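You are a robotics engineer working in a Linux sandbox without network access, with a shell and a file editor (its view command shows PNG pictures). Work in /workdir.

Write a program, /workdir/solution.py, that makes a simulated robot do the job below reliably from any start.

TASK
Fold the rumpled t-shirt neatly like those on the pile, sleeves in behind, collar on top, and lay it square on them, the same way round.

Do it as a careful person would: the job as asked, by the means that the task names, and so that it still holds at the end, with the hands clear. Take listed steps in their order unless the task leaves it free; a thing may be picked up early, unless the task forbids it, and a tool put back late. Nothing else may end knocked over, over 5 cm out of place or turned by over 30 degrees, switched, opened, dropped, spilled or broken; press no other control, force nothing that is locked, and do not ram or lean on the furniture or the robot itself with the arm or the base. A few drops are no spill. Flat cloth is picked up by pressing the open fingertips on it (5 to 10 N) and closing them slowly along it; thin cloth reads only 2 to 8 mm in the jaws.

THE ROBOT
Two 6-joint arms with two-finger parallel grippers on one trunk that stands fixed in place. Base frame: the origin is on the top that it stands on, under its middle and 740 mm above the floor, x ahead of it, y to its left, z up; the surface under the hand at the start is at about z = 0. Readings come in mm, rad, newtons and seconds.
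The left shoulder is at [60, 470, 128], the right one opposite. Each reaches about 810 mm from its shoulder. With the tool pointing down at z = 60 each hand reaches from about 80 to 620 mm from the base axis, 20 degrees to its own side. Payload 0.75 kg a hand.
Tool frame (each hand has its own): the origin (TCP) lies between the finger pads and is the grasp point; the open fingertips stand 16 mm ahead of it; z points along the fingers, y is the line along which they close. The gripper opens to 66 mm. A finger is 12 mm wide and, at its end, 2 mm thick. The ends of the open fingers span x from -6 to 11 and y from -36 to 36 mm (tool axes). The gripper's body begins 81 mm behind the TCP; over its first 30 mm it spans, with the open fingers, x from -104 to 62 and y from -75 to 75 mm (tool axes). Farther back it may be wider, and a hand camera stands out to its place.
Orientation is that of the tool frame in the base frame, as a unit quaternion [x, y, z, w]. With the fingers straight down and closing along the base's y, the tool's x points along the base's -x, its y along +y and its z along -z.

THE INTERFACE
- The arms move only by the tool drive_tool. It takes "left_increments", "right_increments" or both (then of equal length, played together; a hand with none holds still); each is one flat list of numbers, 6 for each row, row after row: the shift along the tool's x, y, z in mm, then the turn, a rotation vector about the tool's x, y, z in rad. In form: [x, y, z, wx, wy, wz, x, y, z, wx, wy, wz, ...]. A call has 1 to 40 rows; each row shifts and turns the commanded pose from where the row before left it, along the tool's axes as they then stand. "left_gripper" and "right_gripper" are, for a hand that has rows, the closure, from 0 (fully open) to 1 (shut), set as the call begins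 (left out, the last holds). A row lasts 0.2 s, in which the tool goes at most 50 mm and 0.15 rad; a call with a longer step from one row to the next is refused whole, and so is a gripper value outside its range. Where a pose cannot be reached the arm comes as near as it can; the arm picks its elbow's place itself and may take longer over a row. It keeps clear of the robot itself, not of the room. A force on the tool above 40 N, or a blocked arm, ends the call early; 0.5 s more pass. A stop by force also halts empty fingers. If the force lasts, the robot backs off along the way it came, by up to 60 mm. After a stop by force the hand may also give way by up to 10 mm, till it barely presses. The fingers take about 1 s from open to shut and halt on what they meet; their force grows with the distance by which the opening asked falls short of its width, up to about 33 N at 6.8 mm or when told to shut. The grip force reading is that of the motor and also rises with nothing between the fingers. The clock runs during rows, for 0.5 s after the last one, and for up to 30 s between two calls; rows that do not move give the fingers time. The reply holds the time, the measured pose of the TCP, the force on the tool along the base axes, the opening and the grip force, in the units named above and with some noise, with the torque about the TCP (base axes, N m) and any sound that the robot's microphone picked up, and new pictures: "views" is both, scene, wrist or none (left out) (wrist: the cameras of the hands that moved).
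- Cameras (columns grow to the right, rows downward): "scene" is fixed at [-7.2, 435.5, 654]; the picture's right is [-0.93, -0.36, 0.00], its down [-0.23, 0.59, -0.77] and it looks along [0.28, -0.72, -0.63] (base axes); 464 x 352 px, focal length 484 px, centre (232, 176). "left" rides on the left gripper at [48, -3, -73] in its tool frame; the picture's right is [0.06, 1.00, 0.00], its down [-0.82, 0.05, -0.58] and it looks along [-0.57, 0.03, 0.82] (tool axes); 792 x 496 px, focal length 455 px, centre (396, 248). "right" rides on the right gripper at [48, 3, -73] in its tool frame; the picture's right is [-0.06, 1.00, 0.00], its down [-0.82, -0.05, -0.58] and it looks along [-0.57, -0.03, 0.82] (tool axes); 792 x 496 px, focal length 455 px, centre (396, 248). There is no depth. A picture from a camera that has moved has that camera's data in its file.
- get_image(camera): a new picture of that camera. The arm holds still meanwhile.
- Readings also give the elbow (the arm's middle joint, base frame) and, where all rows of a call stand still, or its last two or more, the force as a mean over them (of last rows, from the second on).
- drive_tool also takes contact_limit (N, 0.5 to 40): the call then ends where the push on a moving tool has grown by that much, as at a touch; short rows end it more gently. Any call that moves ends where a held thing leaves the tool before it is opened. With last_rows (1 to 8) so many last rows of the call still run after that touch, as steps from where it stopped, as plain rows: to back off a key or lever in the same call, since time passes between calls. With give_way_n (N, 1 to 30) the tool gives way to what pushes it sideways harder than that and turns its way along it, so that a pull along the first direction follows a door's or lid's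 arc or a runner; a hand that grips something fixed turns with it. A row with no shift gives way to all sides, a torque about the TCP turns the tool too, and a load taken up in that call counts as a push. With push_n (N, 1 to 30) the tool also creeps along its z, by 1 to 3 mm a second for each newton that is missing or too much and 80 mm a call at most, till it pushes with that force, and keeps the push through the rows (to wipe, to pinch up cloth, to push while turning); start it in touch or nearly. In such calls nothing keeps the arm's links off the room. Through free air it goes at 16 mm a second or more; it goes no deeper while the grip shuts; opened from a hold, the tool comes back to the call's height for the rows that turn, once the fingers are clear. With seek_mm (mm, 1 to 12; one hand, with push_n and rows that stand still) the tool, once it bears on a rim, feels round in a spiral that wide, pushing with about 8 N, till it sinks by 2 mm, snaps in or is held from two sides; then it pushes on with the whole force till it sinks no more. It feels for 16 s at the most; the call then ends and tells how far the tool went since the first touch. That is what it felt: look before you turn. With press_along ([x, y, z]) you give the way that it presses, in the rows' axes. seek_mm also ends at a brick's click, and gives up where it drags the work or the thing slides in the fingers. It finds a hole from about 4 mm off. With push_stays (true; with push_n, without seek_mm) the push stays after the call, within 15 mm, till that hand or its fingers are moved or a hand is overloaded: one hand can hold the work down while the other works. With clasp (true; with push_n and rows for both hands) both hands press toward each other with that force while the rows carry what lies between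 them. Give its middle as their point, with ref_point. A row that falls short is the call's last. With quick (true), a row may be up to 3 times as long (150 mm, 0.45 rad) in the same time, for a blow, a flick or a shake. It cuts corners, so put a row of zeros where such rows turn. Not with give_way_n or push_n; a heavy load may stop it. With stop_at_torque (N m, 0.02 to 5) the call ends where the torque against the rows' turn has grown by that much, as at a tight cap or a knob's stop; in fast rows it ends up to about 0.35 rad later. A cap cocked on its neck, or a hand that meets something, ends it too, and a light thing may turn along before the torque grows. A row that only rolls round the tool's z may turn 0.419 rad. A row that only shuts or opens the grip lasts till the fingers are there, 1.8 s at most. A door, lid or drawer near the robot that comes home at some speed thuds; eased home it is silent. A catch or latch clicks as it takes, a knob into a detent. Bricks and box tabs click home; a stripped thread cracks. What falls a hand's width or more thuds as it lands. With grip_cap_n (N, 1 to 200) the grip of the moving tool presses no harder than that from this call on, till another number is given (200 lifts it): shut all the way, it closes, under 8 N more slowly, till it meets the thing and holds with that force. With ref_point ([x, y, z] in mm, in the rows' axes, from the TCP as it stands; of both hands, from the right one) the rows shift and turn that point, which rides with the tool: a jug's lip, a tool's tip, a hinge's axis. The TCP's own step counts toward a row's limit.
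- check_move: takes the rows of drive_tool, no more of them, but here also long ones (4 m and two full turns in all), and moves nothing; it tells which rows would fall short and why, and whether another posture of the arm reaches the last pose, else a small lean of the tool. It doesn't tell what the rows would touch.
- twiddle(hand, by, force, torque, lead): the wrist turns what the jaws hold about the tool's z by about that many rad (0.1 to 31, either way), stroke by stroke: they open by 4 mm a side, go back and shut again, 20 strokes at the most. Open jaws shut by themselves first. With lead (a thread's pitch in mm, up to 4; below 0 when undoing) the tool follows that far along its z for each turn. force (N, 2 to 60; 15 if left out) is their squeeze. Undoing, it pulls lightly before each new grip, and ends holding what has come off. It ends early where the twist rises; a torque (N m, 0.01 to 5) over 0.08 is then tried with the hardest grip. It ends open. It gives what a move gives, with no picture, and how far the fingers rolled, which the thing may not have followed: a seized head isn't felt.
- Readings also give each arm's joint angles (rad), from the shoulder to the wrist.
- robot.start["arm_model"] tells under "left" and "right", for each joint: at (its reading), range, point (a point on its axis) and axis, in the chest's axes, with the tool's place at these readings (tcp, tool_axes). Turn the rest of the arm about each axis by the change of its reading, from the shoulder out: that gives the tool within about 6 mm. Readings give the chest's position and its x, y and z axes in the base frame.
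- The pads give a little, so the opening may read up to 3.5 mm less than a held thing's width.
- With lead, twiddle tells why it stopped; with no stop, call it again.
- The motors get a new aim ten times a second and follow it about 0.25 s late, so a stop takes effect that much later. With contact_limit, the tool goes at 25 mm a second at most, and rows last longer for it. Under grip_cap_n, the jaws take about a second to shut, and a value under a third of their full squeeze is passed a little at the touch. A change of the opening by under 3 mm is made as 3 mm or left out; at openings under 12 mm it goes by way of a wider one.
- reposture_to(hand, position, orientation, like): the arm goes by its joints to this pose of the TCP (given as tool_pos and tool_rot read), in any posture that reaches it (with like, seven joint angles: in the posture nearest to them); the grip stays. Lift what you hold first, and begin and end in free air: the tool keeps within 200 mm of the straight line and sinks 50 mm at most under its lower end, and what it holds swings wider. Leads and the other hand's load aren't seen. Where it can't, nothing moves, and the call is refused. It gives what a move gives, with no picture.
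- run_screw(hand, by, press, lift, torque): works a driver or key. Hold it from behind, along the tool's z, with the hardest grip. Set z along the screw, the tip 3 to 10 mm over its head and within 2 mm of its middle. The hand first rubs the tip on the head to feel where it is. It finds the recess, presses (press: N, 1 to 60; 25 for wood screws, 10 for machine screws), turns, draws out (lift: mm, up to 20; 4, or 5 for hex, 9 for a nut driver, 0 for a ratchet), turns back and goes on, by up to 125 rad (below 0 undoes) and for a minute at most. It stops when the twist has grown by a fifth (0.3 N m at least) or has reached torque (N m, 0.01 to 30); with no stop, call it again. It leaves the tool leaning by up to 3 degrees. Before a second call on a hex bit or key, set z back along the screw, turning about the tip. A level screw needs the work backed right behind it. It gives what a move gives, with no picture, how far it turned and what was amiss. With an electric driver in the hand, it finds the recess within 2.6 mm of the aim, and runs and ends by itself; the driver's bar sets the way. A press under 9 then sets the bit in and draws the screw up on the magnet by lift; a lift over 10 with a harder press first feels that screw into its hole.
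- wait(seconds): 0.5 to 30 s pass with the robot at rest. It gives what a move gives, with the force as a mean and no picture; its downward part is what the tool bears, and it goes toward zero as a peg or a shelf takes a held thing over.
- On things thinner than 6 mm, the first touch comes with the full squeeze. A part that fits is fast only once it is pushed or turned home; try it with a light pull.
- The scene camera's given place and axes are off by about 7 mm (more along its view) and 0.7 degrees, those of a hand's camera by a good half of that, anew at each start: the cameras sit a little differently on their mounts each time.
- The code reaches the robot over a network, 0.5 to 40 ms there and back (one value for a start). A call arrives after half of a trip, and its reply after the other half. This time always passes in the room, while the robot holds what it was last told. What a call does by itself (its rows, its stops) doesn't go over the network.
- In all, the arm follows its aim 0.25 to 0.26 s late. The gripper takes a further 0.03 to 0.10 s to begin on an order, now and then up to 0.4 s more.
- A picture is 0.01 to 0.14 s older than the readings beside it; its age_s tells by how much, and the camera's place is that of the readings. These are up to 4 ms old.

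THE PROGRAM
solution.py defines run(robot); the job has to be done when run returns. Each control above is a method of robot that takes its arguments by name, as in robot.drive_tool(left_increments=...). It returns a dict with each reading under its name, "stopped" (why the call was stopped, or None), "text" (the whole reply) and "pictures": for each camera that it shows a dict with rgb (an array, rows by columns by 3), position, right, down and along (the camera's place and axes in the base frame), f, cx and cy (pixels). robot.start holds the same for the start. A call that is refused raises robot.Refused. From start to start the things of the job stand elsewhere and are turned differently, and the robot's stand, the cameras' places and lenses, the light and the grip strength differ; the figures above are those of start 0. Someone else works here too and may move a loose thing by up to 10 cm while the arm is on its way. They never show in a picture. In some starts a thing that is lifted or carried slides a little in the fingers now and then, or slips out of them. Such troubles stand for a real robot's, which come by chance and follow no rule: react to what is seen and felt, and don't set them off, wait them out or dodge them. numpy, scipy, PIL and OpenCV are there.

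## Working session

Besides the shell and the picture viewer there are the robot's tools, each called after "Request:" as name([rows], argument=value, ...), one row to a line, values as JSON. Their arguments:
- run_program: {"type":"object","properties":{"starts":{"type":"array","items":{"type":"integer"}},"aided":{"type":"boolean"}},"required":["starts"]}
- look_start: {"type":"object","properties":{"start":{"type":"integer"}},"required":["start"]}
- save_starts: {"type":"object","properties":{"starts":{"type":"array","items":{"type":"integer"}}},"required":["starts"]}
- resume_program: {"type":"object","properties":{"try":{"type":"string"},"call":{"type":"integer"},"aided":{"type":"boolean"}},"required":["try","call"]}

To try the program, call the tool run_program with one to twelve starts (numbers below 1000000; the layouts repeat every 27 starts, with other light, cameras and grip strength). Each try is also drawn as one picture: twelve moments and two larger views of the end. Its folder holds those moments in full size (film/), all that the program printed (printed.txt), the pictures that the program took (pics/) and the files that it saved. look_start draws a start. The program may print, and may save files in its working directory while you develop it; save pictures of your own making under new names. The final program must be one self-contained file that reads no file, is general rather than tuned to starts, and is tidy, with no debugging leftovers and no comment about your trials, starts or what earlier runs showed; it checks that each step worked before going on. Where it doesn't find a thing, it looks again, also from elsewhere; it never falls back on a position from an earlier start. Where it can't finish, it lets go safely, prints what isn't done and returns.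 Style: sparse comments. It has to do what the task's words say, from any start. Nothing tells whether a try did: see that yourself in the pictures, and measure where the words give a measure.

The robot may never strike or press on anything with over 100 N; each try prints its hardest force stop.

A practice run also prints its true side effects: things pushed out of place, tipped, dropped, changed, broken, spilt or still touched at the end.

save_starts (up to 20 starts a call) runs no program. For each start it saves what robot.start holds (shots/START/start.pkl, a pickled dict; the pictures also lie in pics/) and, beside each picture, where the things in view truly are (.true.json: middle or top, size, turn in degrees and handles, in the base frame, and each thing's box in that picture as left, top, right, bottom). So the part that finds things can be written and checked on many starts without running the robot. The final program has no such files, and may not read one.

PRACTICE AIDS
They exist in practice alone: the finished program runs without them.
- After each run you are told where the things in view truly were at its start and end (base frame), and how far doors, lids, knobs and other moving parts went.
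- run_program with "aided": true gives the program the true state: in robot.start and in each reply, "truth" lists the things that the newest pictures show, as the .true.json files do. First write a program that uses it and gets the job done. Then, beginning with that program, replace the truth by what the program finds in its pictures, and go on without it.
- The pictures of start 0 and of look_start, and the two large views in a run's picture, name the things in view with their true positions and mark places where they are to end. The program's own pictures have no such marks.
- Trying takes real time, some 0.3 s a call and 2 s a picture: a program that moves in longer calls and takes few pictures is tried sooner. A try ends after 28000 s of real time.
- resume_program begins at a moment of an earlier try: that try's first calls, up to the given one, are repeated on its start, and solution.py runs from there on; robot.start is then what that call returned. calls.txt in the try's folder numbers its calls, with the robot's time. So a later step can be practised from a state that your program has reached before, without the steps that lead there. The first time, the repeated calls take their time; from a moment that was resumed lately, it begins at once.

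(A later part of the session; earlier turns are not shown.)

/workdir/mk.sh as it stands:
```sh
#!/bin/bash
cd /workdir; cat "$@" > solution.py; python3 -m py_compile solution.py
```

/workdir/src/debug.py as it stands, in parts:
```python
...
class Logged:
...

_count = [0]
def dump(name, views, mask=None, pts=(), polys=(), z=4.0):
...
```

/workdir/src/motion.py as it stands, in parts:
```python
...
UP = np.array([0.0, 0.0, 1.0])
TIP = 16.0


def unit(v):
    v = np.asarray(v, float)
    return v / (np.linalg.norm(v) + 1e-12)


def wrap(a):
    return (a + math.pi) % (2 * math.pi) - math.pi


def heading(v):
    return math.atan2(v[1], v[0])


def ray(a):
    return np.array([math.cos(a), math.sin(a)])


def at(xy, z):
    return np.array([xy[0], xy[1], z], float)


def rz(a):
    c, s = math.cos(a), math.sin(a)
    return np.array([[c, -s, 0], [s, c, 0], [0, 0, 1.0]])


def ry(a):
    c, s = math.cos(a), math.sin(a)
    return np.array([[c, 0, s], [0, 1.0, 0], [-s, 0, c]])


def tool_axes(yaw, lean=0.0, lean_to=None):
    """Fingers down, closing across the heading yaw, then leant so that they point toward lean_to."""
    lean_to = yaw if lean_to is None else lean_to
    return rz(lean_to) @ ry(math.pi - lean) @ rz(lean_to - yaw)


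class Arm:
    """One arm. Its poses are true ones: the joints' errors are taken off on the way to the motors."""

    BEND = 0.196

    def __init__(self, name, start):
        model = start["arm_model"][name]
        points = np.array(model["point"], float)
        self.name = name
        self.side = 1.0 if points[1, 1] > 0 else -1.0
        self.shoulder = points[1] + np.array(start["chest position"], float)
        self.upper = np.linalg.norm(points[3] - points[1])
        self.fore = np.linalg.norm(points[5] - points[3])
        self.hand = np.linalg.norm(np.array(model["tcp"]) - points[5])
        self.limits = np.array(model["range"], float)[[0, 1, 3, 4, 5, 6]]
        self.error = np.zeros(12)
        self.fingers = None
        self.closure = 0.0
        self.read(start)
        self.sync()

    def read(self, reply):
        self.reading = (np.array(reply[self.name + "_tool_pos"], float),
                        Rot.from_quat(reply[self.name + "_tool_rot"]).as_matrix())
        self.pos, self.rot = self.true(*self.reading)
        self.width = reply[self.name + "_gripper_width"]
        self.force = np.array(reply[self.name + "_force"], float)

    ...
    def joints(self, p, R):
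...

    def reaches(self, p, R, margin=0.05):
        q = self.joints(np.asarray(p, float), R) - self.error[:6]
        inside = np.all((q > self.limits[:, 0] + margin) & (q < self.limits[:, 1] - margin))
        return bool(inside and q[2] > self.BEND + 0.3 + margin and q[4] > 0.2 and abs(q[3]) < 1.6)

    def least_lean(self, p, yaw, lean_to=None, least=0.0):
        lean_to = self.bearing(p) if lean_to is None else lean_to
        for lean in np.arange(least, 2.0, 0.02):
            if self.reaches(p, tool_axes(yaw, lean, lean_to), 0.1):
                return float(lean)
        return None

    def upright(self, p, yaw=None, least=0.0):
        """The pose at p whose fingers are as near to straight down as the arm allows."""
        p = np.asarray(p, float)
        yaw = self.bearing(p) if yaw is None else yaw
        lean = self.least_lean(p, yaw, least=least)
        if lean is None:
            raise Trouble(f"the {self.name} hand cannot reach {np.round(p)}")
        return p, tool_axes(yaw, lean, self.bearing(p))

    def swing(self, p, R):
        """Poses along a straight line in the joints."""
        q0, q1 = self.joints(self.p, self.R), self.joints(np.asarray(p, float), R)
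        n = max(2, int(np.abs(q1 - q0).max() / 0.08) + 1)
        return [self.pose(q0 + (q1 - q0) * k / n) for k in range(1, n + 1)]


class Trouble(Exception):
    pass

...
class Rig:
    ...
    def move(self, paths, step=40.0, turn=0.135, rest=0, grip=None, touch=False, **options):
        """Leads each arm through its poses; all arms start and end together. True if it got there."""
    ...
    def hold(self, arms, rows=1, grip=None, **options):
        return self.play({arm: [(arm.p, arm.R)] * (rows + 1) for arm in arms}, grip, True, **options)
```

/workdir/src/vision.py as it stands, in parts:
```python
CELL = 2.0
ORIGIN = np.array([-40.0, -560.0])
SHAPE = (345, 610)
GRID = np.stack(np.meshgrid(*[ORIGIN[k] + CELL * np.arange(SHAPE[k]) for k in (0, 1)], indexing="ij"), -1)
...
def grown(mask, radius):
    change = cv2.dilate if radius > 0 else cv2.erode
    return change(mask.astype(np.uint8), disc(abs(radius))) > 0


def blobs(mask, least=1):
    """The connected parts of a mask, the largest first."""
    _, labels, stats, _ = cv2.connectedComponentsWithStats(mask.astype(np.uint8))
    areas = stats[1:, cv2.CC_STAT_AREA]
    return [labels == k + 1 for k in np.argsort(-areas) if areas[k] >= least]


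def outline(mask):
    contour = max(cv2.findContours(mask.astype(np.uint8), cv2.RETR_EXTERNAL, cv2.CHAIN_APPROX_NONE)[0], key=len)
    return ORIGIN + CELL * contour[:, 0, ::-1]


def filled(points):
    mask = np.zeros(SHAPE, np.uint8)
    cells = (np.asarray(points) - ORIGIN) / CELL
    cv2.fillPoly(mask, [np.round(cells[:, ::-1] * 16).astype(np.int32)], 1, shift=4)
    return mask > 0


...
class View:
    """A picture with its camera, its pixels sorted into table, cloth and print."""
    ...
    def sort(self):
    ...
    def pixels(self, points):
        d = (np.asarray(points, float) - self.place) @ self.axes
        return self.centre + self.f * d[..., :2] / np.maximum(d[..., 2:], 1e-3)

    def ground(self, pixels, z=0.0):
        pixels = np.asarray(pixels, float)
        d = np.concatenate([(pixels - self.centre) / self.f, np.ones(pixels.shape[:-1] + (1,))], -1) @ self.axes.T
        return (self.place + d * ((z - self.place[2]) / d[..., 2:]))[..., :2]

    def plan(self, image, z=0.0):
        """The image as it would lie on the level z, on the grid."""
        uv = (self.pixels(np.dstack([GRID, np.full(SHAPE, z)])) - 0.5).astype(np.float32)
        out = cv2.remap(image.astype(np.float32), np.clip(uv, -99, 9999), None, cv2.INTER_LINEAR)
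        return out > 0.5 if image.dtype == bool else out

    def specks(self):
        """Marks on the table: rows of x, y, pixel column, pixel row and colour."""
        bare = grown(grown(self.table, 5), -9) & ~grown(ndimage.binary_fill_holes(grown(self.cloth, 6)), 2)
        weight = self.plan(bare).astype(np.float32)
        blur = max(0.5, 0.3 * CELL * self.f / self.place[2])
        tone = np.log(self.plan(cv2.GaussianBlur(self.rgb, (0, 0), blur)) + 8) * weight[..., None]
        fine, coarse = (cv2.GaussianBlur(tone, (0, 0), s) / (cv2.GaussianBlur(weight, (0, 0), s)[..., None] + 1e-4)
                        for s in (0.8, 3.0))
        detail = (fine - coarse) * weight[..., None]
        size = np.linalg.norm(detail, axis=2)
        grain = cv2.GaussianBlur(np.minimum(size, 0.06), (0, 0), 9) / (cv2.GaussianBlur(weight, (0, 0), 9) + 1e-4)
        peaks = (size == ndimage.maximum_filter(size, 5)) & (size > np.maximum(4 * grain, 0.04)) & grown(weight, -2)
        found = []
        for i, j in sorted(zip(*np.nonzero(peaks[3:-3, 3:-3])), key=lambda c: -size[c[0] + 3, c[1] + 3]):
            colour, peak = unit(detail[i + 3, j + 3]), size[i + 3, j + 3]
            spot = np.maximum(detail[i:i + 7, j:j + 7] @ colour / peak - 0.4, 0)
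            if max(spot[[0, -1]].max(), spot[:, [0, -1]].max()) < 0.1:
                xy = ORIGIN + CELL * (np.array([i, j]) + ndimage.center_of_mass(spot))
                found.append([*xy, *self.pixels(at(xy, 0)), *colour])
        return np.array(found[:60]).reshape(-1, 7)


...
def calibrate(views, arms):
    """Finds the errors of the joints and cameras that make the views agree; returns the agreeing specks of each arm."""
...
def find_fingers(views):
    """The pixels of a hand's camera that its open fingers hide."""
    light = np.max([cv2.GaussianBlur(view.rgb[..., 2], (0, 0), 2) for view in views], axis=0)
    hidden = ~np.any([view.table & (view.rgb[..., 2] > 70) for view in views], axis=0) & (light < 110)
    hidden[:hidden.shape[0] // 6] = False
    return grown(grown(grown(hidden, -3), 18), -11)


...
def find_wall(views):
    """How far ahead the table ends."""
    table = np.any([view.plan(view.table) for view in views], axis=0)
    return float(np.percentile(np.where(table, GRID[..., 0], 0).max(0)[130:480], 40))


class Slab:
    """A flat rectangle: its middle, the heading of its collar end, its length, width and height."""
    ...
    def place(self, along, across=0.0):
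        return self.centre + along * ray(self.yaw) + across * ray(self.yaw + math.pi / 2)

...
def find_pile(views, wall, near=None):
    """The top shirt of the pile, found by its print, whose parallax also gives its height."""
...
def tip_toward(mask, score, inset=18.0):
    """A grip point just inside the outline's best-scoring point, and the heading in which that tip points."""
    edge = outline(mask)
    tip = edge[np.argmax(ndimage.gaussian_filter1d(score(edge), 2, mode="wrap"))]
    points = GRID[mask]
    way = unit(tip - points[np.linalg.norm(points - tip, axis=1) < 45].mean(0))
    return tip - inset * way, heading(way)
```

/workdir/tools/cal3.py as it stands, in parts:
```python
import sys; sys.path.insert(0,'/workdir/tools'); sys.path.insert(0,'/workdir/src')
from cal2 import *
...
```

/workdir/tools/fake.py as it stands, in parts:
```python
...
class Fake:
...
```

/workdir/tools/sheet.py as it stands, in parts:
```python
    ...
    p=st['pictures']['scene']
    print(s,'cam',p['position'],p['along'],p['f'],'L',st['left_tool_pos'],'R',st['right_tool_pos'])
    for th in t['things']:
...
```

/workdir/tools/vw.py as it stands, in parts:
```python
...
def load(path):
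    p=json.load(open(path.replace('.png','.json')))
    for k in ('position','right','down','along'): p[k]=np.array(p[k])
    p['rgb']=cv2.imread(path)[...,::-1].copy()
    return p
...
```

Request:
run_program(starts=[7], aided=true)

```text
start 7: the program ran to its end; ended at 3 s after 191 calls; force stops 0; side effects: none; picture: runs/010_start7/film.png
truly, at the start (base frame, mm): orange t-shirt middle [254.0, 144.0, 26.0], its own corners (two of the hem, then the upper outer ends) [[272.0, 139.0, 1.0], [235.0, 194.0, 1.0], [212.0, 229.0, 5.0], [324.0, 74.0, 1.0]], the middle of its top edge [248.0, 259.0, 1.0], 24% lying open; folded orange t-shirt middle [122.0, -178.0, 31.0], turned -83.0 degrees; folded orange t-shirt middle [135.0, -180.0, 10.0], turned -85.0 degrees
truly, at the end (base frame, mm): orange t-shirt middle [254.0, 144.0, 26.0], its own corners (two of the hem, then the upper outer ends) [[272.0, 139.0, 1.0], [235.0, 194.0, 1.0], [212.0, 229.0, 5.0], [324.0, 74.0, 1.0]], the middle of its top edge [248.0, 259.0, 1.0], 24% lying open; folded orange t-shirt middle [122.0, -178.0, 31.0], turned -83.0 degrees; folded orange t-shirt middle [135.0, -180.0, 10.0], turned -85.0 degrees
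                                    -400  -340  -280  -220  -160  -100   -40    20    80   160
z  50 yaw  0.00 lean 0.0 to 0.00   185B  166B  105B  119B  134B  147B  161B  175B     ?     ?
z  50 yaw  1.57 lean 0.0 to 0.00   217B  102B  105B  119B  133B  147B  160B  175B     ?     ?
z  50 yaw  3.14 lean 0.0 to 0.00   188B  167B  106B  120B  134B  148B  161B  176B     ?     ?
z  50 yaw -1.57 lean 0.0 to 0.00   218B  119B  106B  121B  133B  147B  160B  175B     ?     ?
z  50 yaw  1.57 lean 0.4 to 3.14   199B   19B   27B   42B   55B   68B   82B   98B     ?     ?
z  50 yaw  1.57 lean 0.8 to 3.14   194B   11B  -37B  -25B  -11B    3B   42B     ?     ?     ?
z  50 yaw  3.14 lean 0.4 to 3.14   177B  153B   28B   43B   56B   70B   85B   99B     ?     ?
z  50 yaw  3.14 lean 0.8 to 3.14   182B  140B  -39B  -25B  -10B    5B   66B     ?     ?     ?
z  50 yaw  3.14 lean 1.3 to 3.14   185B  132B  -89B  -75B  -60B   -2B  free  free  free  free
z  50 yaw  0.00 lean 0.5 to 0.00   215B  201B  201B  214B  228B  243B  256B  269B  284B     ?
z  50 yaw  0.00 lean 0.7 to 1.57   195B  190B  169B   87B  101B  115B  130B  144B  157B  177B
z  50 yaw  1.57 lean 0.7 to 1.57   228B  207B  143B   89B  103B  116B  130B  145B  159B  177B
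z  50 yaw  3.14 lean 0.7 to 1.57   222B  199B  175B  110s  103B  116B  130B  145B  159B  178B
z 250 yaw  0.00 lean 0.0 to 0.00    80B   94B  109B  122B  136B  150B  164B     ?     ?     ?
z 250 yaw  1.57 lean 0.0 to 0.00    80B   94B  108B  121B  137B  151B  164B     ?     ?     ?
z 250 yaw  1.57 lean 0.7 to 1.57   120s  -12B   78B   92B  105B  120B  132B  148B  161B     ?
z 500 yaw  0.00 lean 0.0 to 0.00   free  free  free  free  free  free  free  free  free     ?
z 500 yaw  1.57 lean 0.0 to 0.00   free  free  free  free  free  free  free  free  free     ?
z 500 yaw  1.57 lean 0.7 to 1.57   free   69s   83B   97B  110B     ?     ?     ?     ?     ?
right hand would fall short: row 8, 9 (row 8: the arm is stretched; short by 170.0 mm and 0.087 rad; no clear posture reaches the last pose from here)
```

```bash
cd /workdir && python3 - <<'E'
s=open('src/motion.py').read()
old=s[s.index("def tool_axes("):s.index("class Arm:")]
new='''def tilt(lean, toward):
    """The turn that makes downward fingers point toward a heading."""
    return rz(toward) @ ry(-lean) @ rz(-toward)


def tool_axes(yaw, lean=0.0, toward=0.0):
    """Fingers down, closing across the heading yaw, then leant."""
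    return tilt(lean, toward) @ rz(yaw) @ ry(math.pi)


'''
s=s.replace(old,new)
old=s[s.index("    def reaches(self"):s.index("    def swing(self")]
new='''    def reaches(self, p, R, margin=0.05):
        q = self.joints(np.asarray(p, float), R) - self.error[:6]
        inside = np.all((q > self.limits[:, 0] + margin) & (q < self.limits[:, 1] - margin))
        body = p[0] + (BODY @ R[0]).max()
        return bool(inside and q[2] > self.BEND + 0.3 + margin and q[4] > 0.2 and abs(q[3]) < 1.7
                    and -self.side * q[0] < self.SWING - margin / 4 and body < self.wall - 12 - 50 * margin)

    def nearest(self, p, R):
        """The pose at p that is leant from R no more than the arm, the trunk and the wall demand."""
        p = np.asarray(p, float)
        if self.reaches(p, R, 0.1):
            return p, R
        ways = [self.bearing(p), self.side * (self.SWING - math.pi / 2) + math.pi * self.side * -1 + 0 * math.pi]
        ways[1] = -self.side * (self.SWING + math.pi / 2)
        for lean in np.arange(0.02, 1.7, 0.02):
            for share in (0.0, 0.25, 0.5, 0.75, 1.0, -0.4):
                leant = tilt(lean, ways[0] + share * wrap(ways[1] - ways[0])) @ R
                if self.reaches(p, leant, 0.1):
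                    return p, leant
        raise Trouble(f"the {self.name} hand cannot reach {np.round(p)}")

    def upright(self, p, yaw=None):
        return self.nearest(p, tool_axes(self.bearing(p) if yaw is None else yaw))

    def yaw(self):
        z = self.R[:, 2]
        level = tilt(-math.acos(np.clip(-z[2], -1, 1)), heading(z)) @ self.R
        return self.bearing(self.p) + wrap(heading(-level[:, 0]) - self.bearing(self.p))

'''
new=new.replace('''        ways = [self.bearing(p), self.side * (self.SWING - math.pi / 2) + math.pi * self.side * -1 + 0 * math.pi]
        ways[1] = -self.side * (self.SWING + math.pi / 2)
''','''        outward, back = self.bearing(p), -self.side * (self.SWING + math.pi / 2)
''').replace("ways[0] + share * wrap(ways[1] - ways[0])","outward + share * wrap(back - outward)")
s=s.replace(old,new)
s=s.replace("    BEND = 0.196\n","    BEND = 0.196\n    SWING = 1.325\n").replace("        self.fingers = None\n","        self.fingers = None\n        self.wall = 1e3\n")
s=s.replace("TIP = 16.0\n","TIP = 16.0\nBODY = np.array([[x, y, -81.0] for x in (-104, 62) for y in (-75, 75)] + [[0, 0, TIP]])\n")
open('src/motion.py','w').write(s)

s=open('src/vision.py').read()
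old=s[s.index("    def plan(self"):s.index("    def specks(self")]
new='''    def plan(self, image, z=0.0):
        """The image as it would lie on the level z, on the grid."""
        lens = np.array([[self.f, 0, self.centre[0] - 0.5], [0, self.f, self.centre[1] - 0.5], [0, 0, 1]])
        cells = np.column_stack([[0, CELL, 0], [CELL, 0, 0], at(ORIGIN, z) - self.place])
        out = cv2.warpPerspective(image.astype(np.float32), lens @ self.axes.T @ cells, SHAPE[::-1],
                                  flags=cv2.INTER_LINEAR | cv2.WARP_INVERSE_MAP)
        return out > 0.5 if image.dtype == bool else out

'''
s=s.replace(old,new)
open('src/vision.py','w').write(s)
E
cat > src/hands.py <<'E'


class Hands(Rig):
    """Looking, pinching and letting go."""

    def __init__(self, robot):
        super().__init__(robot)
        self.arms = (self.left, self.right)
        self.wall, self.pile = None, None
        self.held = {}

    def other(self, arm):
        return self.right if arm is self.left else self.left

    def travel(self, goals, **options):
        """Takes empty hands to poses in free air."""
        low = {arm: [arm.upright(at(arm.p, 130), arm.yaw())] for arm in goals if arm.p[2] < 90}
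        if low:
            self.move(low)
        paths = {arm: arm.swing(*pose) for arm, pose in goals.items()}
        return self.move(paths, step=80, turn=0.25, quick=True, **options)

    def overhead(self, arm, xy, height=520.0, back=40.0):
        """A pose from which the hand's camera, rolled to the top, looks down on xy."""
        bearing = -arm.side * min(-arm.side * arm.bearing(xy), arm.SWING - 0.06)
        reach = np.linalg.norm(xy - arm.shoulder[:2])
        for back in np.arange(back, 400.0, 20.0):
            lean = 0.6 + math.atan2(back - 40, height + 90)
            pose = (at(arm.shoulder[:2] + (reach - back) * ray(bearing), height),
                    tool_axes(bearing + 2.92 * arm.side, lean, bearing))
            if arm.reaches(*pose):
                return pose
        raise Trouble(f"the {arm.name} hand cannot look at {np.round(xy)}")

    def parked(self, arm):
        bearing = -0.1 * arm.side
        return at(arm.shoulder[:2] + 330 * ray(bearing), 400), tool_axes(bearing + 2.92 * arm.side, 0.6, bearing)

    def shoot(self, goals):
        self.travel(goals, rest=2, grip=0.0, views="wrist")
        return [View(self.last["pictures"][arm.name], arm) for arm in goals]

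    def survey(self):
        """Looks over the table with both hands and sets the cameras right by the marks on it."""
        views = [View(self.robot.start["pictures"]["scene"])]
        self.travel({arm: self.parked(arm) for arm in self.arms})
        for left, right in (((400, 330, 500), (250, -30, 520)), ((330, 170, 520), (300, -230, 520)),
                            ((250, -20, 520), (420, -380, 480))):
            views += self.shoot({arm: self.overhead(arm, np.array(spot[:2]), spot[2])
                                 for arm, spot in zip(self.arms, (left, right))})
        self.travel({arm: self.overhead(arm, np.array([380, 300 * arm.side]), 400) for arm in self.arms})
        for left, right in (((300, 260, 280), (330, -60, 200)), ((330, 80, 200), (300, -260, 280))):
            views += self.shoot({arm: arm.upright(spot) for arm, spot in zip(self.arms, (left, right))})
        for arm in self.arms:
            arm.fingers = find_fingers([view for view in views if view.arm is arm])
        for view in views:
            view.sort()
        calibrate(views, self.arms)
        self.wall = self.left.wall = self.right.wall = find_wall(views)
        self.pile = find_pile(views, self.wall)
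        return views

    def look(self, xy):
        """Pictures of the place from both sides."""
        return self.shoot({arm: self.overhead(arm, np.asarray(xy) + [0, 60 * arm.side], 500, 140) for arm in self.arms})

    def shirt(self, views, z=4.0):
        """Where the shirt lies on the table."""
        cloth, table = np.zeros(SHAPE, bool), np.zeros(SHAPE, bool)
        corners = self.pile.corners(10)
        for view in views:
            shadow = view.ground(view.pixels([at(c, self.pile.top) for c in corners]), z)
            hidden = filled(cv2.convexHull(np.vstack([shadow, corners]).astype(np.float32))[:, 0])
            cloth |= view.plan(view.cloth | view.print, z) & ~hidden
            table |= view.plan(view.table, z)
        mask = ndimage.binary_fill_holes(grown(grown(cloth & ~table & (GRID[..., 0] < self.wall - 8), 2), -2))
        parts = blobs(grown(grown(mask, -2), 2), 2000)
        return parts[0] if parts else None

    def pinch_pose(self, arm, xy, ridge, turn=0.0, level=0.0):
        """Both fingertips on the cloth, so that they raise a ridge along the given heading."""
        bearing = arm.bearing(xy)
        yaws = [bearing + wrap(ridge + k * math.pi - bearing) for k in (0, 1)]
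        yaws.sort(key=lambda yaw: max(abs(yaw - bearing), abs(yaw + turn - bearing)))
        for slant in np.arange(0.0, 0.9, 0.1):
            for lean in sorted(np.arange(-0.8, 0.81, 0.05), key=abs):
                R = tilt(slant, bearing) @ tool_axes(yaws[0], lean, ridge)
                p = at(xy, level) - TIP * R[:, 2]
                if all(arm.reaches(p - back * R[:, 2], R, 0.1) for back in (0, 80)):
                    return p, R
        raise Trouble(f"the {arm.name} hand cannot reach {np.round(xy)}")

    def pinch(self, poses, opening=36.0, force=6.0, clear=12.0):
        self.travel({arm: (p - 80 * R[:, 2], R) for arm, (p, R) in poses.items()}, grip=1 - opening / 66)
        self.move({arm: [(p - clear * R[:, 2], R)] for arm, (p, R) in poses.items()}, step=35)
        self.hold(list(poses), 5, push_n=force)
        self.hold(list(poses), 2, push_n=force, grip=1.0)
        for arm in poses:
            self.held[arm] = arm.yaw()
        return all(arm.width > 1.2 for arm in poses)

    def carry(self, ways, step=45.0, **options):
        """ways: for each arm a list of (point, turn since the pinch, lean, heading of the lean)."""
        paths = {}
        for arm, way in ways.items():
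            z = arm.R[:, 2]
            marks = [np.r_[arm.p, arm.yaw(), math.acos(np.clip(-z[2], -1, 1)) * unit(z[:2])]]
            for point, turn, lean, toward in way:
                bearing = arm.bearing(point)
                yaw = np.clip(self.held[arm] + turn, bearing - 2.75, bearing + 2.75)
                marks.append(np.r_[point, yaw, lean * ray(toward)])
            fine = [a + (b - a) * k / 3 for a, b in zip(marks, marks[1:]) for k in range(1, 4)]
            paths[arm] = [arm.nearest(m[:3], tool_axes(m[3], np.linalg.norm(m[4:]), heading(m[4:]))) for m in fine]
        return self.move(paths, step=step, turn=0.14, **options)

    def release(self, arms, opening=26.0):
        self.hold(arms, 1, grip=1 - opening / 66)
        self.move({arm: [arm.nearest(arm.p - 30 * arm.R[:, 2], arm.R),
                         arm.nearest(arm.p + 100 * unit(UP - arm.R[:, 2]), arm.R)] for arm in arms})
        for arm in arms:
            self.held.pop(arm, None)
E
python3 - <<'E'
import pickle,glob
key={}
for s in range(27):
    st=pickle.load(open(f'/workdir/shots/{s}/start.pkl','rb')); key[s]=[round(v) for v in list(st['left_tool_pos'])+list(st['right_tool_pos'])]
s=open('/workdir/src/debug.py').read()
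old=s[s.index("_count = [0]"):]
new='''_later = []
def dump(*a, **kw):
    _later.append((a, kw))
def _dump(k0, name, views, mask=None, pts=(), polys=(), z=4.0):
    acc = np.zeros(SHAPE + (3,), np.float32); w = np.zeros(SHAPE, np.float32)
    for v in views:
        ok = np.ones(v.rgb.shape[:2], bool) if not v.arm or v.arm.fingers is None else ~v.arm.fingers
        k = v.plan(ok, z) * (0.02 + 0.98 * v.plan(v.cloth | v.table | v.print, z)) * (1 if v.arm else 0.05)
        k = k / (1 + (np.linalg.norm(GRID - v.place[:2], axis=2) / 150) ** 4)
        acc += v.plan(v.rgb, z) * k[..., None]; w += k
    im = np.ascontiguousarray((acc / (w[..., None] + 1e-9))[..., ::-1].astype(np.uint8))
    c = lambda p: tuple(int(round(x)) for x in ((np.asarray(p)[:2] - ORIGIN) / CELL)[::-1])
    if mask is not None: im[grown(mask, 1) & ~mask] = (0, 255, 0)
    for poly in polys: cv2.polylines(im, [np.array([c(p) for p in poly])], True, (255, 255, 255), 1)
    for p in pts: cv2.circle(im, c(p), 2, (255, 0, 0), -1)
    for x in range(0, 700, 100):
        for y in range(-500, 700, 100): cv2.circle(im, c((x, y)), 1, (255, 255, 255) if x and y else (0, 255, 255), -1)
    cv2.imwrite(f'd{k0:02d}_{name}.png', im[::-1, ::-1])
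    if mask is not None: cv2.imwrite(f'm{k0:02d}_{name}.png', mask.astype(np.uint8) * 255)
def flush():
    for k, (a, kw) in enumerate(_later): _dump(k, *a, **kw)
def layout(robot):
    key = %r
    p = np.r_[robot.start['left_tool_pos'], robot.start['right_tool_pos']]
    return min(key, key=lambda k: np.linalg.norm(p - key[k]))
def run(robot):
    robot = Logged(robot); robot.verbose = False
    try: main(robot)
    finally: flush()
''' % key
open('/workdir/src/debug.py','w').write(s.replace(old,new))
print(key)
E
cat > exp/e5.py <<'E'

H = math.pi / 2
def W(x, y, z, turn=0.0, lean=0.0, to=0.0): return (np.array([x, y, z], float), turn, lean, to)
def main(robot):
    V = layout(robot); print('layout', V)
    g = Hands(robot); L, R = g.arms
    views = g.survey(); m = g.shirt(views); c = GRID[m].mean(0)
    xy, way = tip_toward(m, lambda e: (e - c) @ ray(-0.7), 20)
    dump('heap', views, m, [xy], [g.pile.corners()]); print('t', g.last['t'], 'wall', g.wall)
    g.travel({R: g.overhead(R, np.array([350, -330]), 480)})
    t = wrap(H - way)
    print('pinch', g.pinch({L: g.pinch_pose(L, xy, way, t)}), L.width, g.last['t'])
    g.carry({L: [W(*xy, 200), W(350, 100, 580, t / 3), W(330, 30, 500, t / 2), W(360, 270, 250, t), W(380, 480, 50, t)]})
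    views = g.shoot({R: g.overhead(R, np.array([330, 180]))}); robot.shirt()
    m = g.shirt(views)
    xy, way = tip_toward(m, lambda e: np.linalg.norm(e - L.pos[:2], axis=1))
    d = np.linalg.norm(xy - L.pos[:2]); print('length', d)
    dump('laid', views, m, [xy, L.pos])
    tr = wrap(-H - way)
    print('pinch', g.pinch({R: g.pinch_pose(R, xy, way, tr)}), R.width, g.last['t'])
    d += 25
    def pair(x, y, z, a):
        u = ray(H + a) * d / 2
        return W(x + u[0], y + u[1], z, t + a), W(x - u[0], y - u[1], z, tr + a)
    ps = [pair(*s) for s in ((320, 200, 200, -0.2), (270, 150, 400, -0.25), (240, 160, 310, -0.3), (360, 190, 170, -0.15), (470, 210, 28, 0))]
    g.carry({L: [p[0] for p in ps], R: [p[1] for p in ps]})
    ends = L.pos[:2].copy(), R.pos[:2].copy()
    g.release([L, R])
    views = g.look((350, 190)); robot.shirt()
    m = g.shirt(views); u = unit(ends[1] - ends[0]); n = np.array([u[1], -u[0]])
    cuff, cway = tip_toward(m, lambda e: (e - ends[0]) @ (n + 0.3 * u))
    hem, hway = tip_toward(m, lambda e: (e - ends[0]) @ (u - 0.4 * n))
    dump('diag', views, m, [cuff, hem])
    d = np.linalg.norm(cuff - hem); axis = heading(cuff - hem) - math.asin(63 / d); t = wrap(H - axis); print('side', d, axis)
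    ridge = (lambda w: axis) if V % 2 else (lambda w: w)
    print('pinch', g.pinch({L: g.pinch_pose(L, cuff, ridge(cway), t), R: g.pinch_pose(R, hem, ridge(hway), t)}), L.width, R.width, g.last['t'])
    xc = 340; yh = 25; span = math.sqrt(d * d - 63 ** 2) + 5
    far = min(g.wall - 50, xc + 235)
    lift = (63, 25)[V // 2 % 2]; span_l = math.sqrt(d * d - lift ** 2) + 5
    ways = {L: [W(*cuff, 150), W(380, yh + span_l - 20, 490, t), W(far, yh + span_l, 440, t), W(xc, yh + span, 206, t), W(xc - 143, yh + span, 75, t), W(xc - 206, yh + span, 24, t)],
            R: [W(*hem, 130), W(420, yh - 20, 490 - lift, t), W(far - 40, yh, 440 - lift, t), W(xc, yh, 146, t), W(xc - 135, yh, 26, t), W(xc - 143, yh, 22, t)]}
    g.carry({a: w[:3] for a, w in ways.items()}, views='scene'); robot.shirt()
    g.carry({a: w[3:] for a, w in ways.items()}, views='scene'); print(L.width, R.width)
    g.release([L, R])
    views = g.look((340, 190)); robot.shirt(); m = g.shirt(views)
    hems = [tip_toward(m, lambda e: e @ np.array([s, -1.0]), 0)[0] for s in (-1, 1)]
    cuffs = [tip_toward(m, lambda e: e @ np.array([s, 0.2]), 0)[0] for s in (-1, 1)]
    o = np.mean(hems, 0); a = unit(np.mean(cuffs, 0) - o); b = np.array([a[1], -a[0]]); length = ((outline(m) - o) @ a).max()
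    dump('flat', views, m, hems + cuffs); print('flat', np.linalg.norm(hems[0] - hems[1]), [((c - o) @ b, (c - o) @ a) for c in cuffs], length, g.last['t'])
    f = 100.0
    for k, s in enumerate((-1, 1)):
        spots = {L: cuffs[k] - 14 * s * b - 20 * a, R: hems[k] - 13 * s * b + 22 * a}
        print('pinch', g.pinch({arm: g.pinch_pose(arm, xy, heading(a)) for arm, xy in spots.items()}), L.width, R.width, g.last['t'])
        ways = {}
        for arm, xy in spots.items():
            l = s * (xy - o) @ b - f
            ways[arm] = [W(*(xy - s * b * l * (1 - math.cos(p))), 18 + (8 + 6 * k * (arm is L)) * p / math.pi + 0.7 * l * math.sin(p), 0, 0.6 * p / math.pi, heading(s * b)) for p in np.linspace(0, math.pi, 5)[1:]]
        g.carry(ways, step=30, views='scene')
        g.release([L, R])
        views = g.look((340, 190)); robot.shirt(); m = g.shirt(views, 8.0)
        dump(f'side{k}', views, m, list(spots.values()), z=8.0)
    e = outline(m); o = o + a * np.percentile((e - o) @ a, 5); length = ((e - o) @ a).max()
    part = length - 229; print('strip', length, g.last['t'])
    across = V % 3 == 0
    xy = o + (20 if across else 13) * a
    print('pinch', g.pinch({L: g.pinch_pose(L, xy, heading(a if across else b))}, opening=66 if across else 36), L.width, g.last['t'])
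    l = part - (xy - o) @ a - 8
    g.carry({L: [W(*(xy + a * l * (1 - math.cos(p))), 18 + 20 * p / math.pi + 0.7 * l * math.sin(p), 0, 0.6 * p / math.pi, heading(-a)) for p in np.linspace(0, math.pi, 5)[1:]]}, step=30, views='scene')
    g.release([L])
    views = g.look((340, 230)); robot.shirt(); m = g.shirt(views, 14.0)
    e = outline(m); lat = (e - o) @ b; lon = (e - o) @ a
    spine = o + b * (np.percentile(lat, 10) + np.percentile(lat, 90)) / 2 + a * np.percentile(lon, 8); length = lon.max() - np.percentile(lon, 8)
    dump('packet', views, m, [spine], z=14.0); print('packet', length, np.percentile(lat, 90) - np.percentile(lat, 10), g.last['t'])
    g.travel({L: g.parked(L)})
    t = wrap(g.pile.yaw - heading(a)); t += math.pi
    Rm = tool_axes(heading(a) - H, 0.6, heading(a)); xy = spine + 18 * a
    pose = R.nearest(at(xy, 20) - TIP * Rm[:, 2], Rm)
    print('pinch', g.pinch({R: pose}, opening=62), R.width, R.pos, g.last['t'])
    P = g.pile; back = P.yaw + math.pi
    g.carry({R: [W(*(xy + 30 * a), 100, 0, 0.4, heading(a)), W(*(xy + 60 * a), 270, 0, 0.2, heading(a)), W(350, 0, 330, t / 2), W(*P.place(130), 320, t)]}, views='scene'); robot.shirt()
    g.carry({R: [W(*P.place(110), P.top + 225, t), W(*P.place(0), P.top + 120, t), W(*P.place(-95), P.top + 45, t)]}, step=30, views='scene'); print(R.width)
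    g.release([R], 45)
    views = g.shoot({R: g.overhead(R, P.centre + [40, 40], 480), L: g.parked(L)})[:1]; robot.shirt()
    dump('done', views, None, [], [P.corners()], z=55.0); print('t', g.last['t'])
E
cat > tools/dry.py <<'E'
import sys; sys.path.insert(0,'/workdir/tools')
import numpy as np, cv2
from fake import Fake
ns={}; exec(open('/workdir/solution.py').read(),ns)
fill=ns['filled']; Slab=ns['Slab']
def poly(p): return fill(np.array(p,float))
half=[(158,0),(158,243),(192,243),(224,312),(120,355),(60,370),(0,355)]
flat=[(340+x,5+y) for x,y in half]+[(340-x,5+y) for x,y in half[::-1]]
cut=lambda lo,hi,y0=-99:[(np.clip(x,lo,hi),max(y,y0)) for x,y in flat]
masks=[poly([(320,-160),(320,60),(130,30),(140,-80)]),poly([(390,500),(420,160),(310,60),(260,180)]),poly([(480,430),(500,-5),(289,115),(272,85),(196,92),(258,320)]),poly(flat),poly(cut(245,999)),poly(cut(245,435)),poly(cut(245,435,145))]
H=ns['Hands']
P=[float(v) for v in sys.argv[2:6]] or [122,-178,.12,640]
def survey(s): s.wall=s.left.wall=s.right.wall=P[3]; s.pile=Slab(P[:2],P[2],229,189,42); return []
H.survey=survey; H.shirt=lambda s,v,z=4: masks.pop(0)
ns['dump']=lambda *a,**k:None
f=Fake(ns,int(sys.argv[1])); f.quiet=len(sys.argv)>2; ns['run'](f); print('bad',f.bad,'t',f.t)
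E
./mk.sh src/motion.py src/vision.py src/hands.py src/debug.py exp/e5.py && python3 tools/dry.py 7
```

```text
{0: [336, 113, 230, 314, -164, 268], 1: [272, 318, 353, 395, -470, 204], 2: [323, 266, 279, 352, -46, 228], 3: [375, 335, 231, 289, -20, 229], 4: [329, 259, 230, 288, -38, 274], 5: [342, 96, 229, 265, -119, 285], 6: [287, 427, 261, 396, -469, 204], 7: [327, 385, 293, 396, -470, 204], 8: [362, 331, 232, 290, -16, 228], 9: [333, 122, 229, 310, -171, 230], 10: [305, 327, 298, 289, -21, 229], 11: [343, 87, 229, 315, -161, 230], 12: [382, 284, 231, 350, -54, 228], 13: [300, 292, 323, 351, -46, 228], 14: [262, 327, 349, 396, -469, 205], 15: [360, 381, 302, 396, -470, 204], 16: [272, 228, 309, 290, -16, 228], 17: [396, 383, 282, 288, -26, 229], 18: [291, 301, 339, 290, -9, 228], 19: [292, 443, 312, 396, -470, 204], 20: [345, 83, 229, 313, -166, 230], 21: [290, 302, 334, 350, -58, 228], 22: [296, 340, 308, 396, -470, 205], 23: [299, 293, 314, 287, -46, 273], 24: [337, 315, 282, 290, -5, 228], 25: [321, 373, 337, 396, -470, 205], 26: [340, 100, 229, 323, -145, 230]}
layout 7
t 0.0 wall 640
2.7 11 ('l', [327.0, 385.0, 293.0], 0) ('r', [314.0, -347.0, 480.0], 34) gap 756
4.8 8 ('l', [290.0, -115.0, 90.0], 20) ('r', [314.0, -347.0, 480.0], 34) gap 455
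5.7 2 ('l', [303.0, -134.0, 26.0], 20) ('r', [314.0, -347.0, 480.0], 34) gap 502
7.2 5 ('l', [303.0, -134.0, 26.0], 20) ('r', [314.0, -347.0, 480.0], 34) gap 502
8.1 2 ('l', [303.0, -134.0, 26.0], 20) ('r', [314.0, -347.0, 480.0], 34) gap 502
pinch True 5 8.1
16.0 37 ('l', [380.0, 480.0, 50.0], 0) ('r', [314.0, -347.0, 480.0], 34) gap 935
17.7 6 ('l', [380.0, 480.0, 50.0], 0) ('r', [230.0, -60.0, 520.0], 54) gap 731
length 407.8045679661973
20.8 13 ('l', [380.0, 480.0, 50.0], 0) ('r', [311.0, 64.0, 95.0], 9) gap 425
21.7 2 ('l', [380.0, 480.0, 50.0], 0) ('r', [313.0, 73.0, 28.0], 9) gap 413
23.2 5 ('l', [380.0, 480.0, 50.0], 0) ('r', [313.0, 73.0, 28.0], 9) gap 413
24.1 2 ('l', [380.0, 480.0, 50.0], 0) ('r', [313.0, 73.0, 28.0], 9) gap 413
pinch True 5 24.1
28.8 21 ('l', [470.0, 426.0, 28.0], 0) ('r', [470.0, -6.0, 28.0], 10) gap 433
29.5 1 ('l', [470.0, 426.0, 28.0], 0) ('r', [470.0, -6.0, 28.0], 10) gap 433
30.6 3 ('l', [470.0, 426.0, 128.0], 0) ('r', [464.0, -13.0, 128.0], 15) gap 440
34.3 16 ('l', [238.0, 335.0, 500.0], 44) ('r', [263.0, -50.0, 500.0], 50) gap 385
side 294.2995882350539 2.6067843053737807
38.4 18 ('l', [211.0, 104.0, 96.0], 0) ('r', [472.0, -10.0, 92.0], 17) gap 284
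39.3 2 ('l', [211.0, 104.0, 28.0], 0) ('r', [485.0, 5.0, 27.0], 17) gap 291
40.8 5 ('l', [211.0, 104.0, 28.0], 0) ('r', [485.0, 5.0, 27.0], 17) gap 291
41.7 2 ('l', [211.0, 104.0, 28.0], 0) ('r', [485.0, 5.0, 27.0], 17) gap 291
pinch True 5 5 41.7
45.8 18 ('l', [575.0, 323.0, 440.0], 48) ('r', [535.0, 25.0, 415.0], 77) gap 302
49.3 15 ('l', [134.0, 317.0, 24.0], 0) ('r', [197.0, 25.0, 22.0], 1) gap 299
5 5
50.0 1 ('l', [134.0, 317.0, 24.0], 0) ('r', [197.0, 25.0, 22.0], 1) gap 299
51.1 3 ('l', [134.0, 317.0, 124.0], 0) ('r', [197.0, 24.0, 122.0], 1) gap 300
55.2 18 ('l', [230.0, 337.0, 500.0], 44) ('r', [255.0, -51.0, 500.0], 50) gap 389
flat 316.0 [(np.float64(-223.99999999999926), np.float64(309.999999999999)), (np.float64(223.99999999999926), np.float64(309.999999999999))] 369.99999999999875 55.2
58.9 16 ('l', [130.0, 296.0, 96.0], 0) ('r', [195.0, 18.0, 96.0], 6) gap 285
59.8 2 ('l', [130.0, 296.0, 28.0], 0) ('r', [195.0, 25.0, 28.0], 6) gap 278
61.3 5 ('l', [130.0, 296.0, 28.0], 0) ('r', [195.0, 25.0, 28.0], 6) gap 278
62.2 2 ('l', [130.0, 296.0, 28.0], 0) ('r', [195.0, 25.0, 28.0], 6) gap 278
pinch True 5 5 62.2
64.7 10 ('l', [350.0, 296.0, 26.0], 34) ('r', [285.0, 28.0, 26.0], 33) gap 276
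65.4 1 ('l', [350.0, 296.0, 26.0], 34) ('r', [285.0, 28.0, 26.0], 33) gap 276
66.5 3 ('l', [380.0, 296.0, 122.0], 34) ('r', [313.0, 25.0, 122.0], 30) gap 279
70.6 18 ('l', [230.0, 337.0, 500.0], 44) ('r', [255.0, -51.0, 500.0], 50) gap 389
74.3 16 ('l', [541.0, 299.0, 96.0], 6) ('r', [485.0, -14.0, 86.0], 26) gap 318
75.2 2 ('l', [547.0, 297.0, 28.0], 6) ('r', [485.0, 16.0, 25.0], 26) gap 288
76.7 5 ('l', [547.0, 297.0, 28.0], 6) ('r', [485.0, 16.0, 25.0], 26) gap 288
77.6 2 ('l', [547.0, 297.0, 28.0], 6) ('r', [485.0, 16.0, 25.0], 26) gap 288
pinch True 5 5 77.6
80.3 11 ('l', [330.0, 296.0, 32.0], 34) ('r', [395.0, 28.0, 26.0], 34) gap 276
81.0 1 ('l', [330.0, 296.0, 32.0], 34) ('r', [395.0, 28.0, 26.0], 34) gap 276
82.1 3 ('l', [300.0, 296.0, 128.0], 34) ('r', [365.0, 28.0, 122.0], 34) gap 276
86.2 18 ('l', [230.0, 337.0, 500.0], 44) ('r', [255.0, -51.0, 500.0], 50) gap 389
strip 369.99999999999875 86.2
88.7 10 ('l', [340.0, 19.0, 96.0], 0) ('r', [255.0, -51.0, 500.0], 50) gap 419
89.6 2 ('l', [340.0, 19.0, 28.0], 0) ('r', [255.0, -51.0, 500.0], 50) gap 485
91.1 5 ('l', [340.0, 19.0, 28.0], 0) ('r', [255.0, -51.0, 500.0], 50) gap 485
92.0 2 ('l', [340.0, 19.0, 28.0], 0) ('r', [255.0, -51.0, 500.0], 50) gap 485
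pinch True 5 92.0
94.7 11 ('l', [340.0, 259.0, 38.0], 34) ('r', [255.0, -51.0, 500.0], 50) gap 563
95.4 1 ('l', [340.0, 259.0, 38.0], 34) ('r', [255.0, -51.0, 500.0], 50) gap 563
96.5 3 ('l', [340.0, 289.0, 134.0], 34) ('r', [255.0, -51.0, 500.0], 50) gap 507
99.4 12 ('l', [222.0, 366.0, 500.0], 44) ('r', [252.0, -32.0, 500.0], 51) gap 398
packet 229.9999999999992 189.99999999999937 99.4
100.5 3 ('l', [388.0, 437.0, 400.0], 34) ('r', [252.0, -32.0, 500.0], 51) gap 498
102.4 7 ('l', [388.0, 437.0, 400.0], 34) ('r', [341.0, 110.0, 99.0], 34) gap 447
103.3 2 ('l', [388.0, 437.0, 400.0], 34) ('r', [341.0, 148.0, 43.0], 34) gap 462
104.8 5 ('l', [388.0, 437.0, 400.0], 34) ('r', [341.0, 148.0, 43.0], 34) gap 462
105.7 2 ('l', [388.0, 437.0, 400.0], 34) ('r', [341.0, 148.0, 43.0], 34) gap 462
pinch True 5 [341.004298   148.18592191  43.10849641] 105.7
110.6 22 ('l', [388.0, 437.0, 400.0], 34) ('r', [251.0, -162.0, 320.0], 0) gap 620
113.3 11 ('l', [388.0, 437.0, 400.0], 34) ('r', [28.0, -189.0, 87.0], 32) gap 788
5
114.0 1 ('l', [388.0, 437.0, 400.0], 34) ('r', [28.0, -189.0, 87.0], 32) gap 788
115.1 3 ('l', [388.0, 437.0, 400.0], 34) ('r', [54.0, -196.0, 183.0], 32) gap 748
118.8 16 ('l', [388.0, 437.0, 400.0], 34) ('r', [152.0, -177.0, 480.0], 34) gap 663
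t 118.8
bad 0 t 118.80000000000004
```

```bash
cd /workdir && sed -i 's/W(far - 40, yh, 440 - lift, t)/W(far - 70, yh, 440 - lift, t)/' exp/e5.py && ./mk.sh src/motion.py src/vision.py src/hands.py src/debug.py exp/e5.py && for a in "0 175 -274 -0.12 590" "2 281 -337 0.03 640" "3 308 -294 -0.5 600" "5 144 -256 0.4 640"; do python3 tools/dry.py $a | grep -v "^pinch\|^side\|^flat\|^strip\|^packet\|^length" | tail -5; done; python3 - <<'E'
import sys; sys.path.insert(0,'/workdir/tools')
import pickle,numpy as np,time
ns={}; exec(open('/workdir/solution.py').read(),ns)
st=pickle.load(open('/workdir/shots/7/start.pkl','rb')); v=ns['View'](st['pictures']['scene'])
t=time.time(); a=v.plan(v.rgb,4.); print(time.time()-t)
import cv2
uv=(v.pixels(np.dstack([ns['GRID'],np.full(ns['SHAPE'],4.)]))-.5).astype('f4'); b=cv2.remap(v.rgb.astype('f4'),np.clip(uv,-99,9999),None,1); print(np.abs(a-b).mean(), a.mean())
E
```

```text
t 0.0 wall 590.0
5 5
5
t 119.2
bad 0 t 119.20000000000003
t 0.0 wall 640.0
5 5
5
t 118.0
bad 0 t 118.00000000000001
t 0.0 wall 600.0
5 5
5
t 120.6
bad 0 t 120.60000000000004
t 0.0 wall 640.0
5 5
5
t 118.8
bad 0 t 118.80000000000003
0.001974344253540039
8.782489e-05 99.95413
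```

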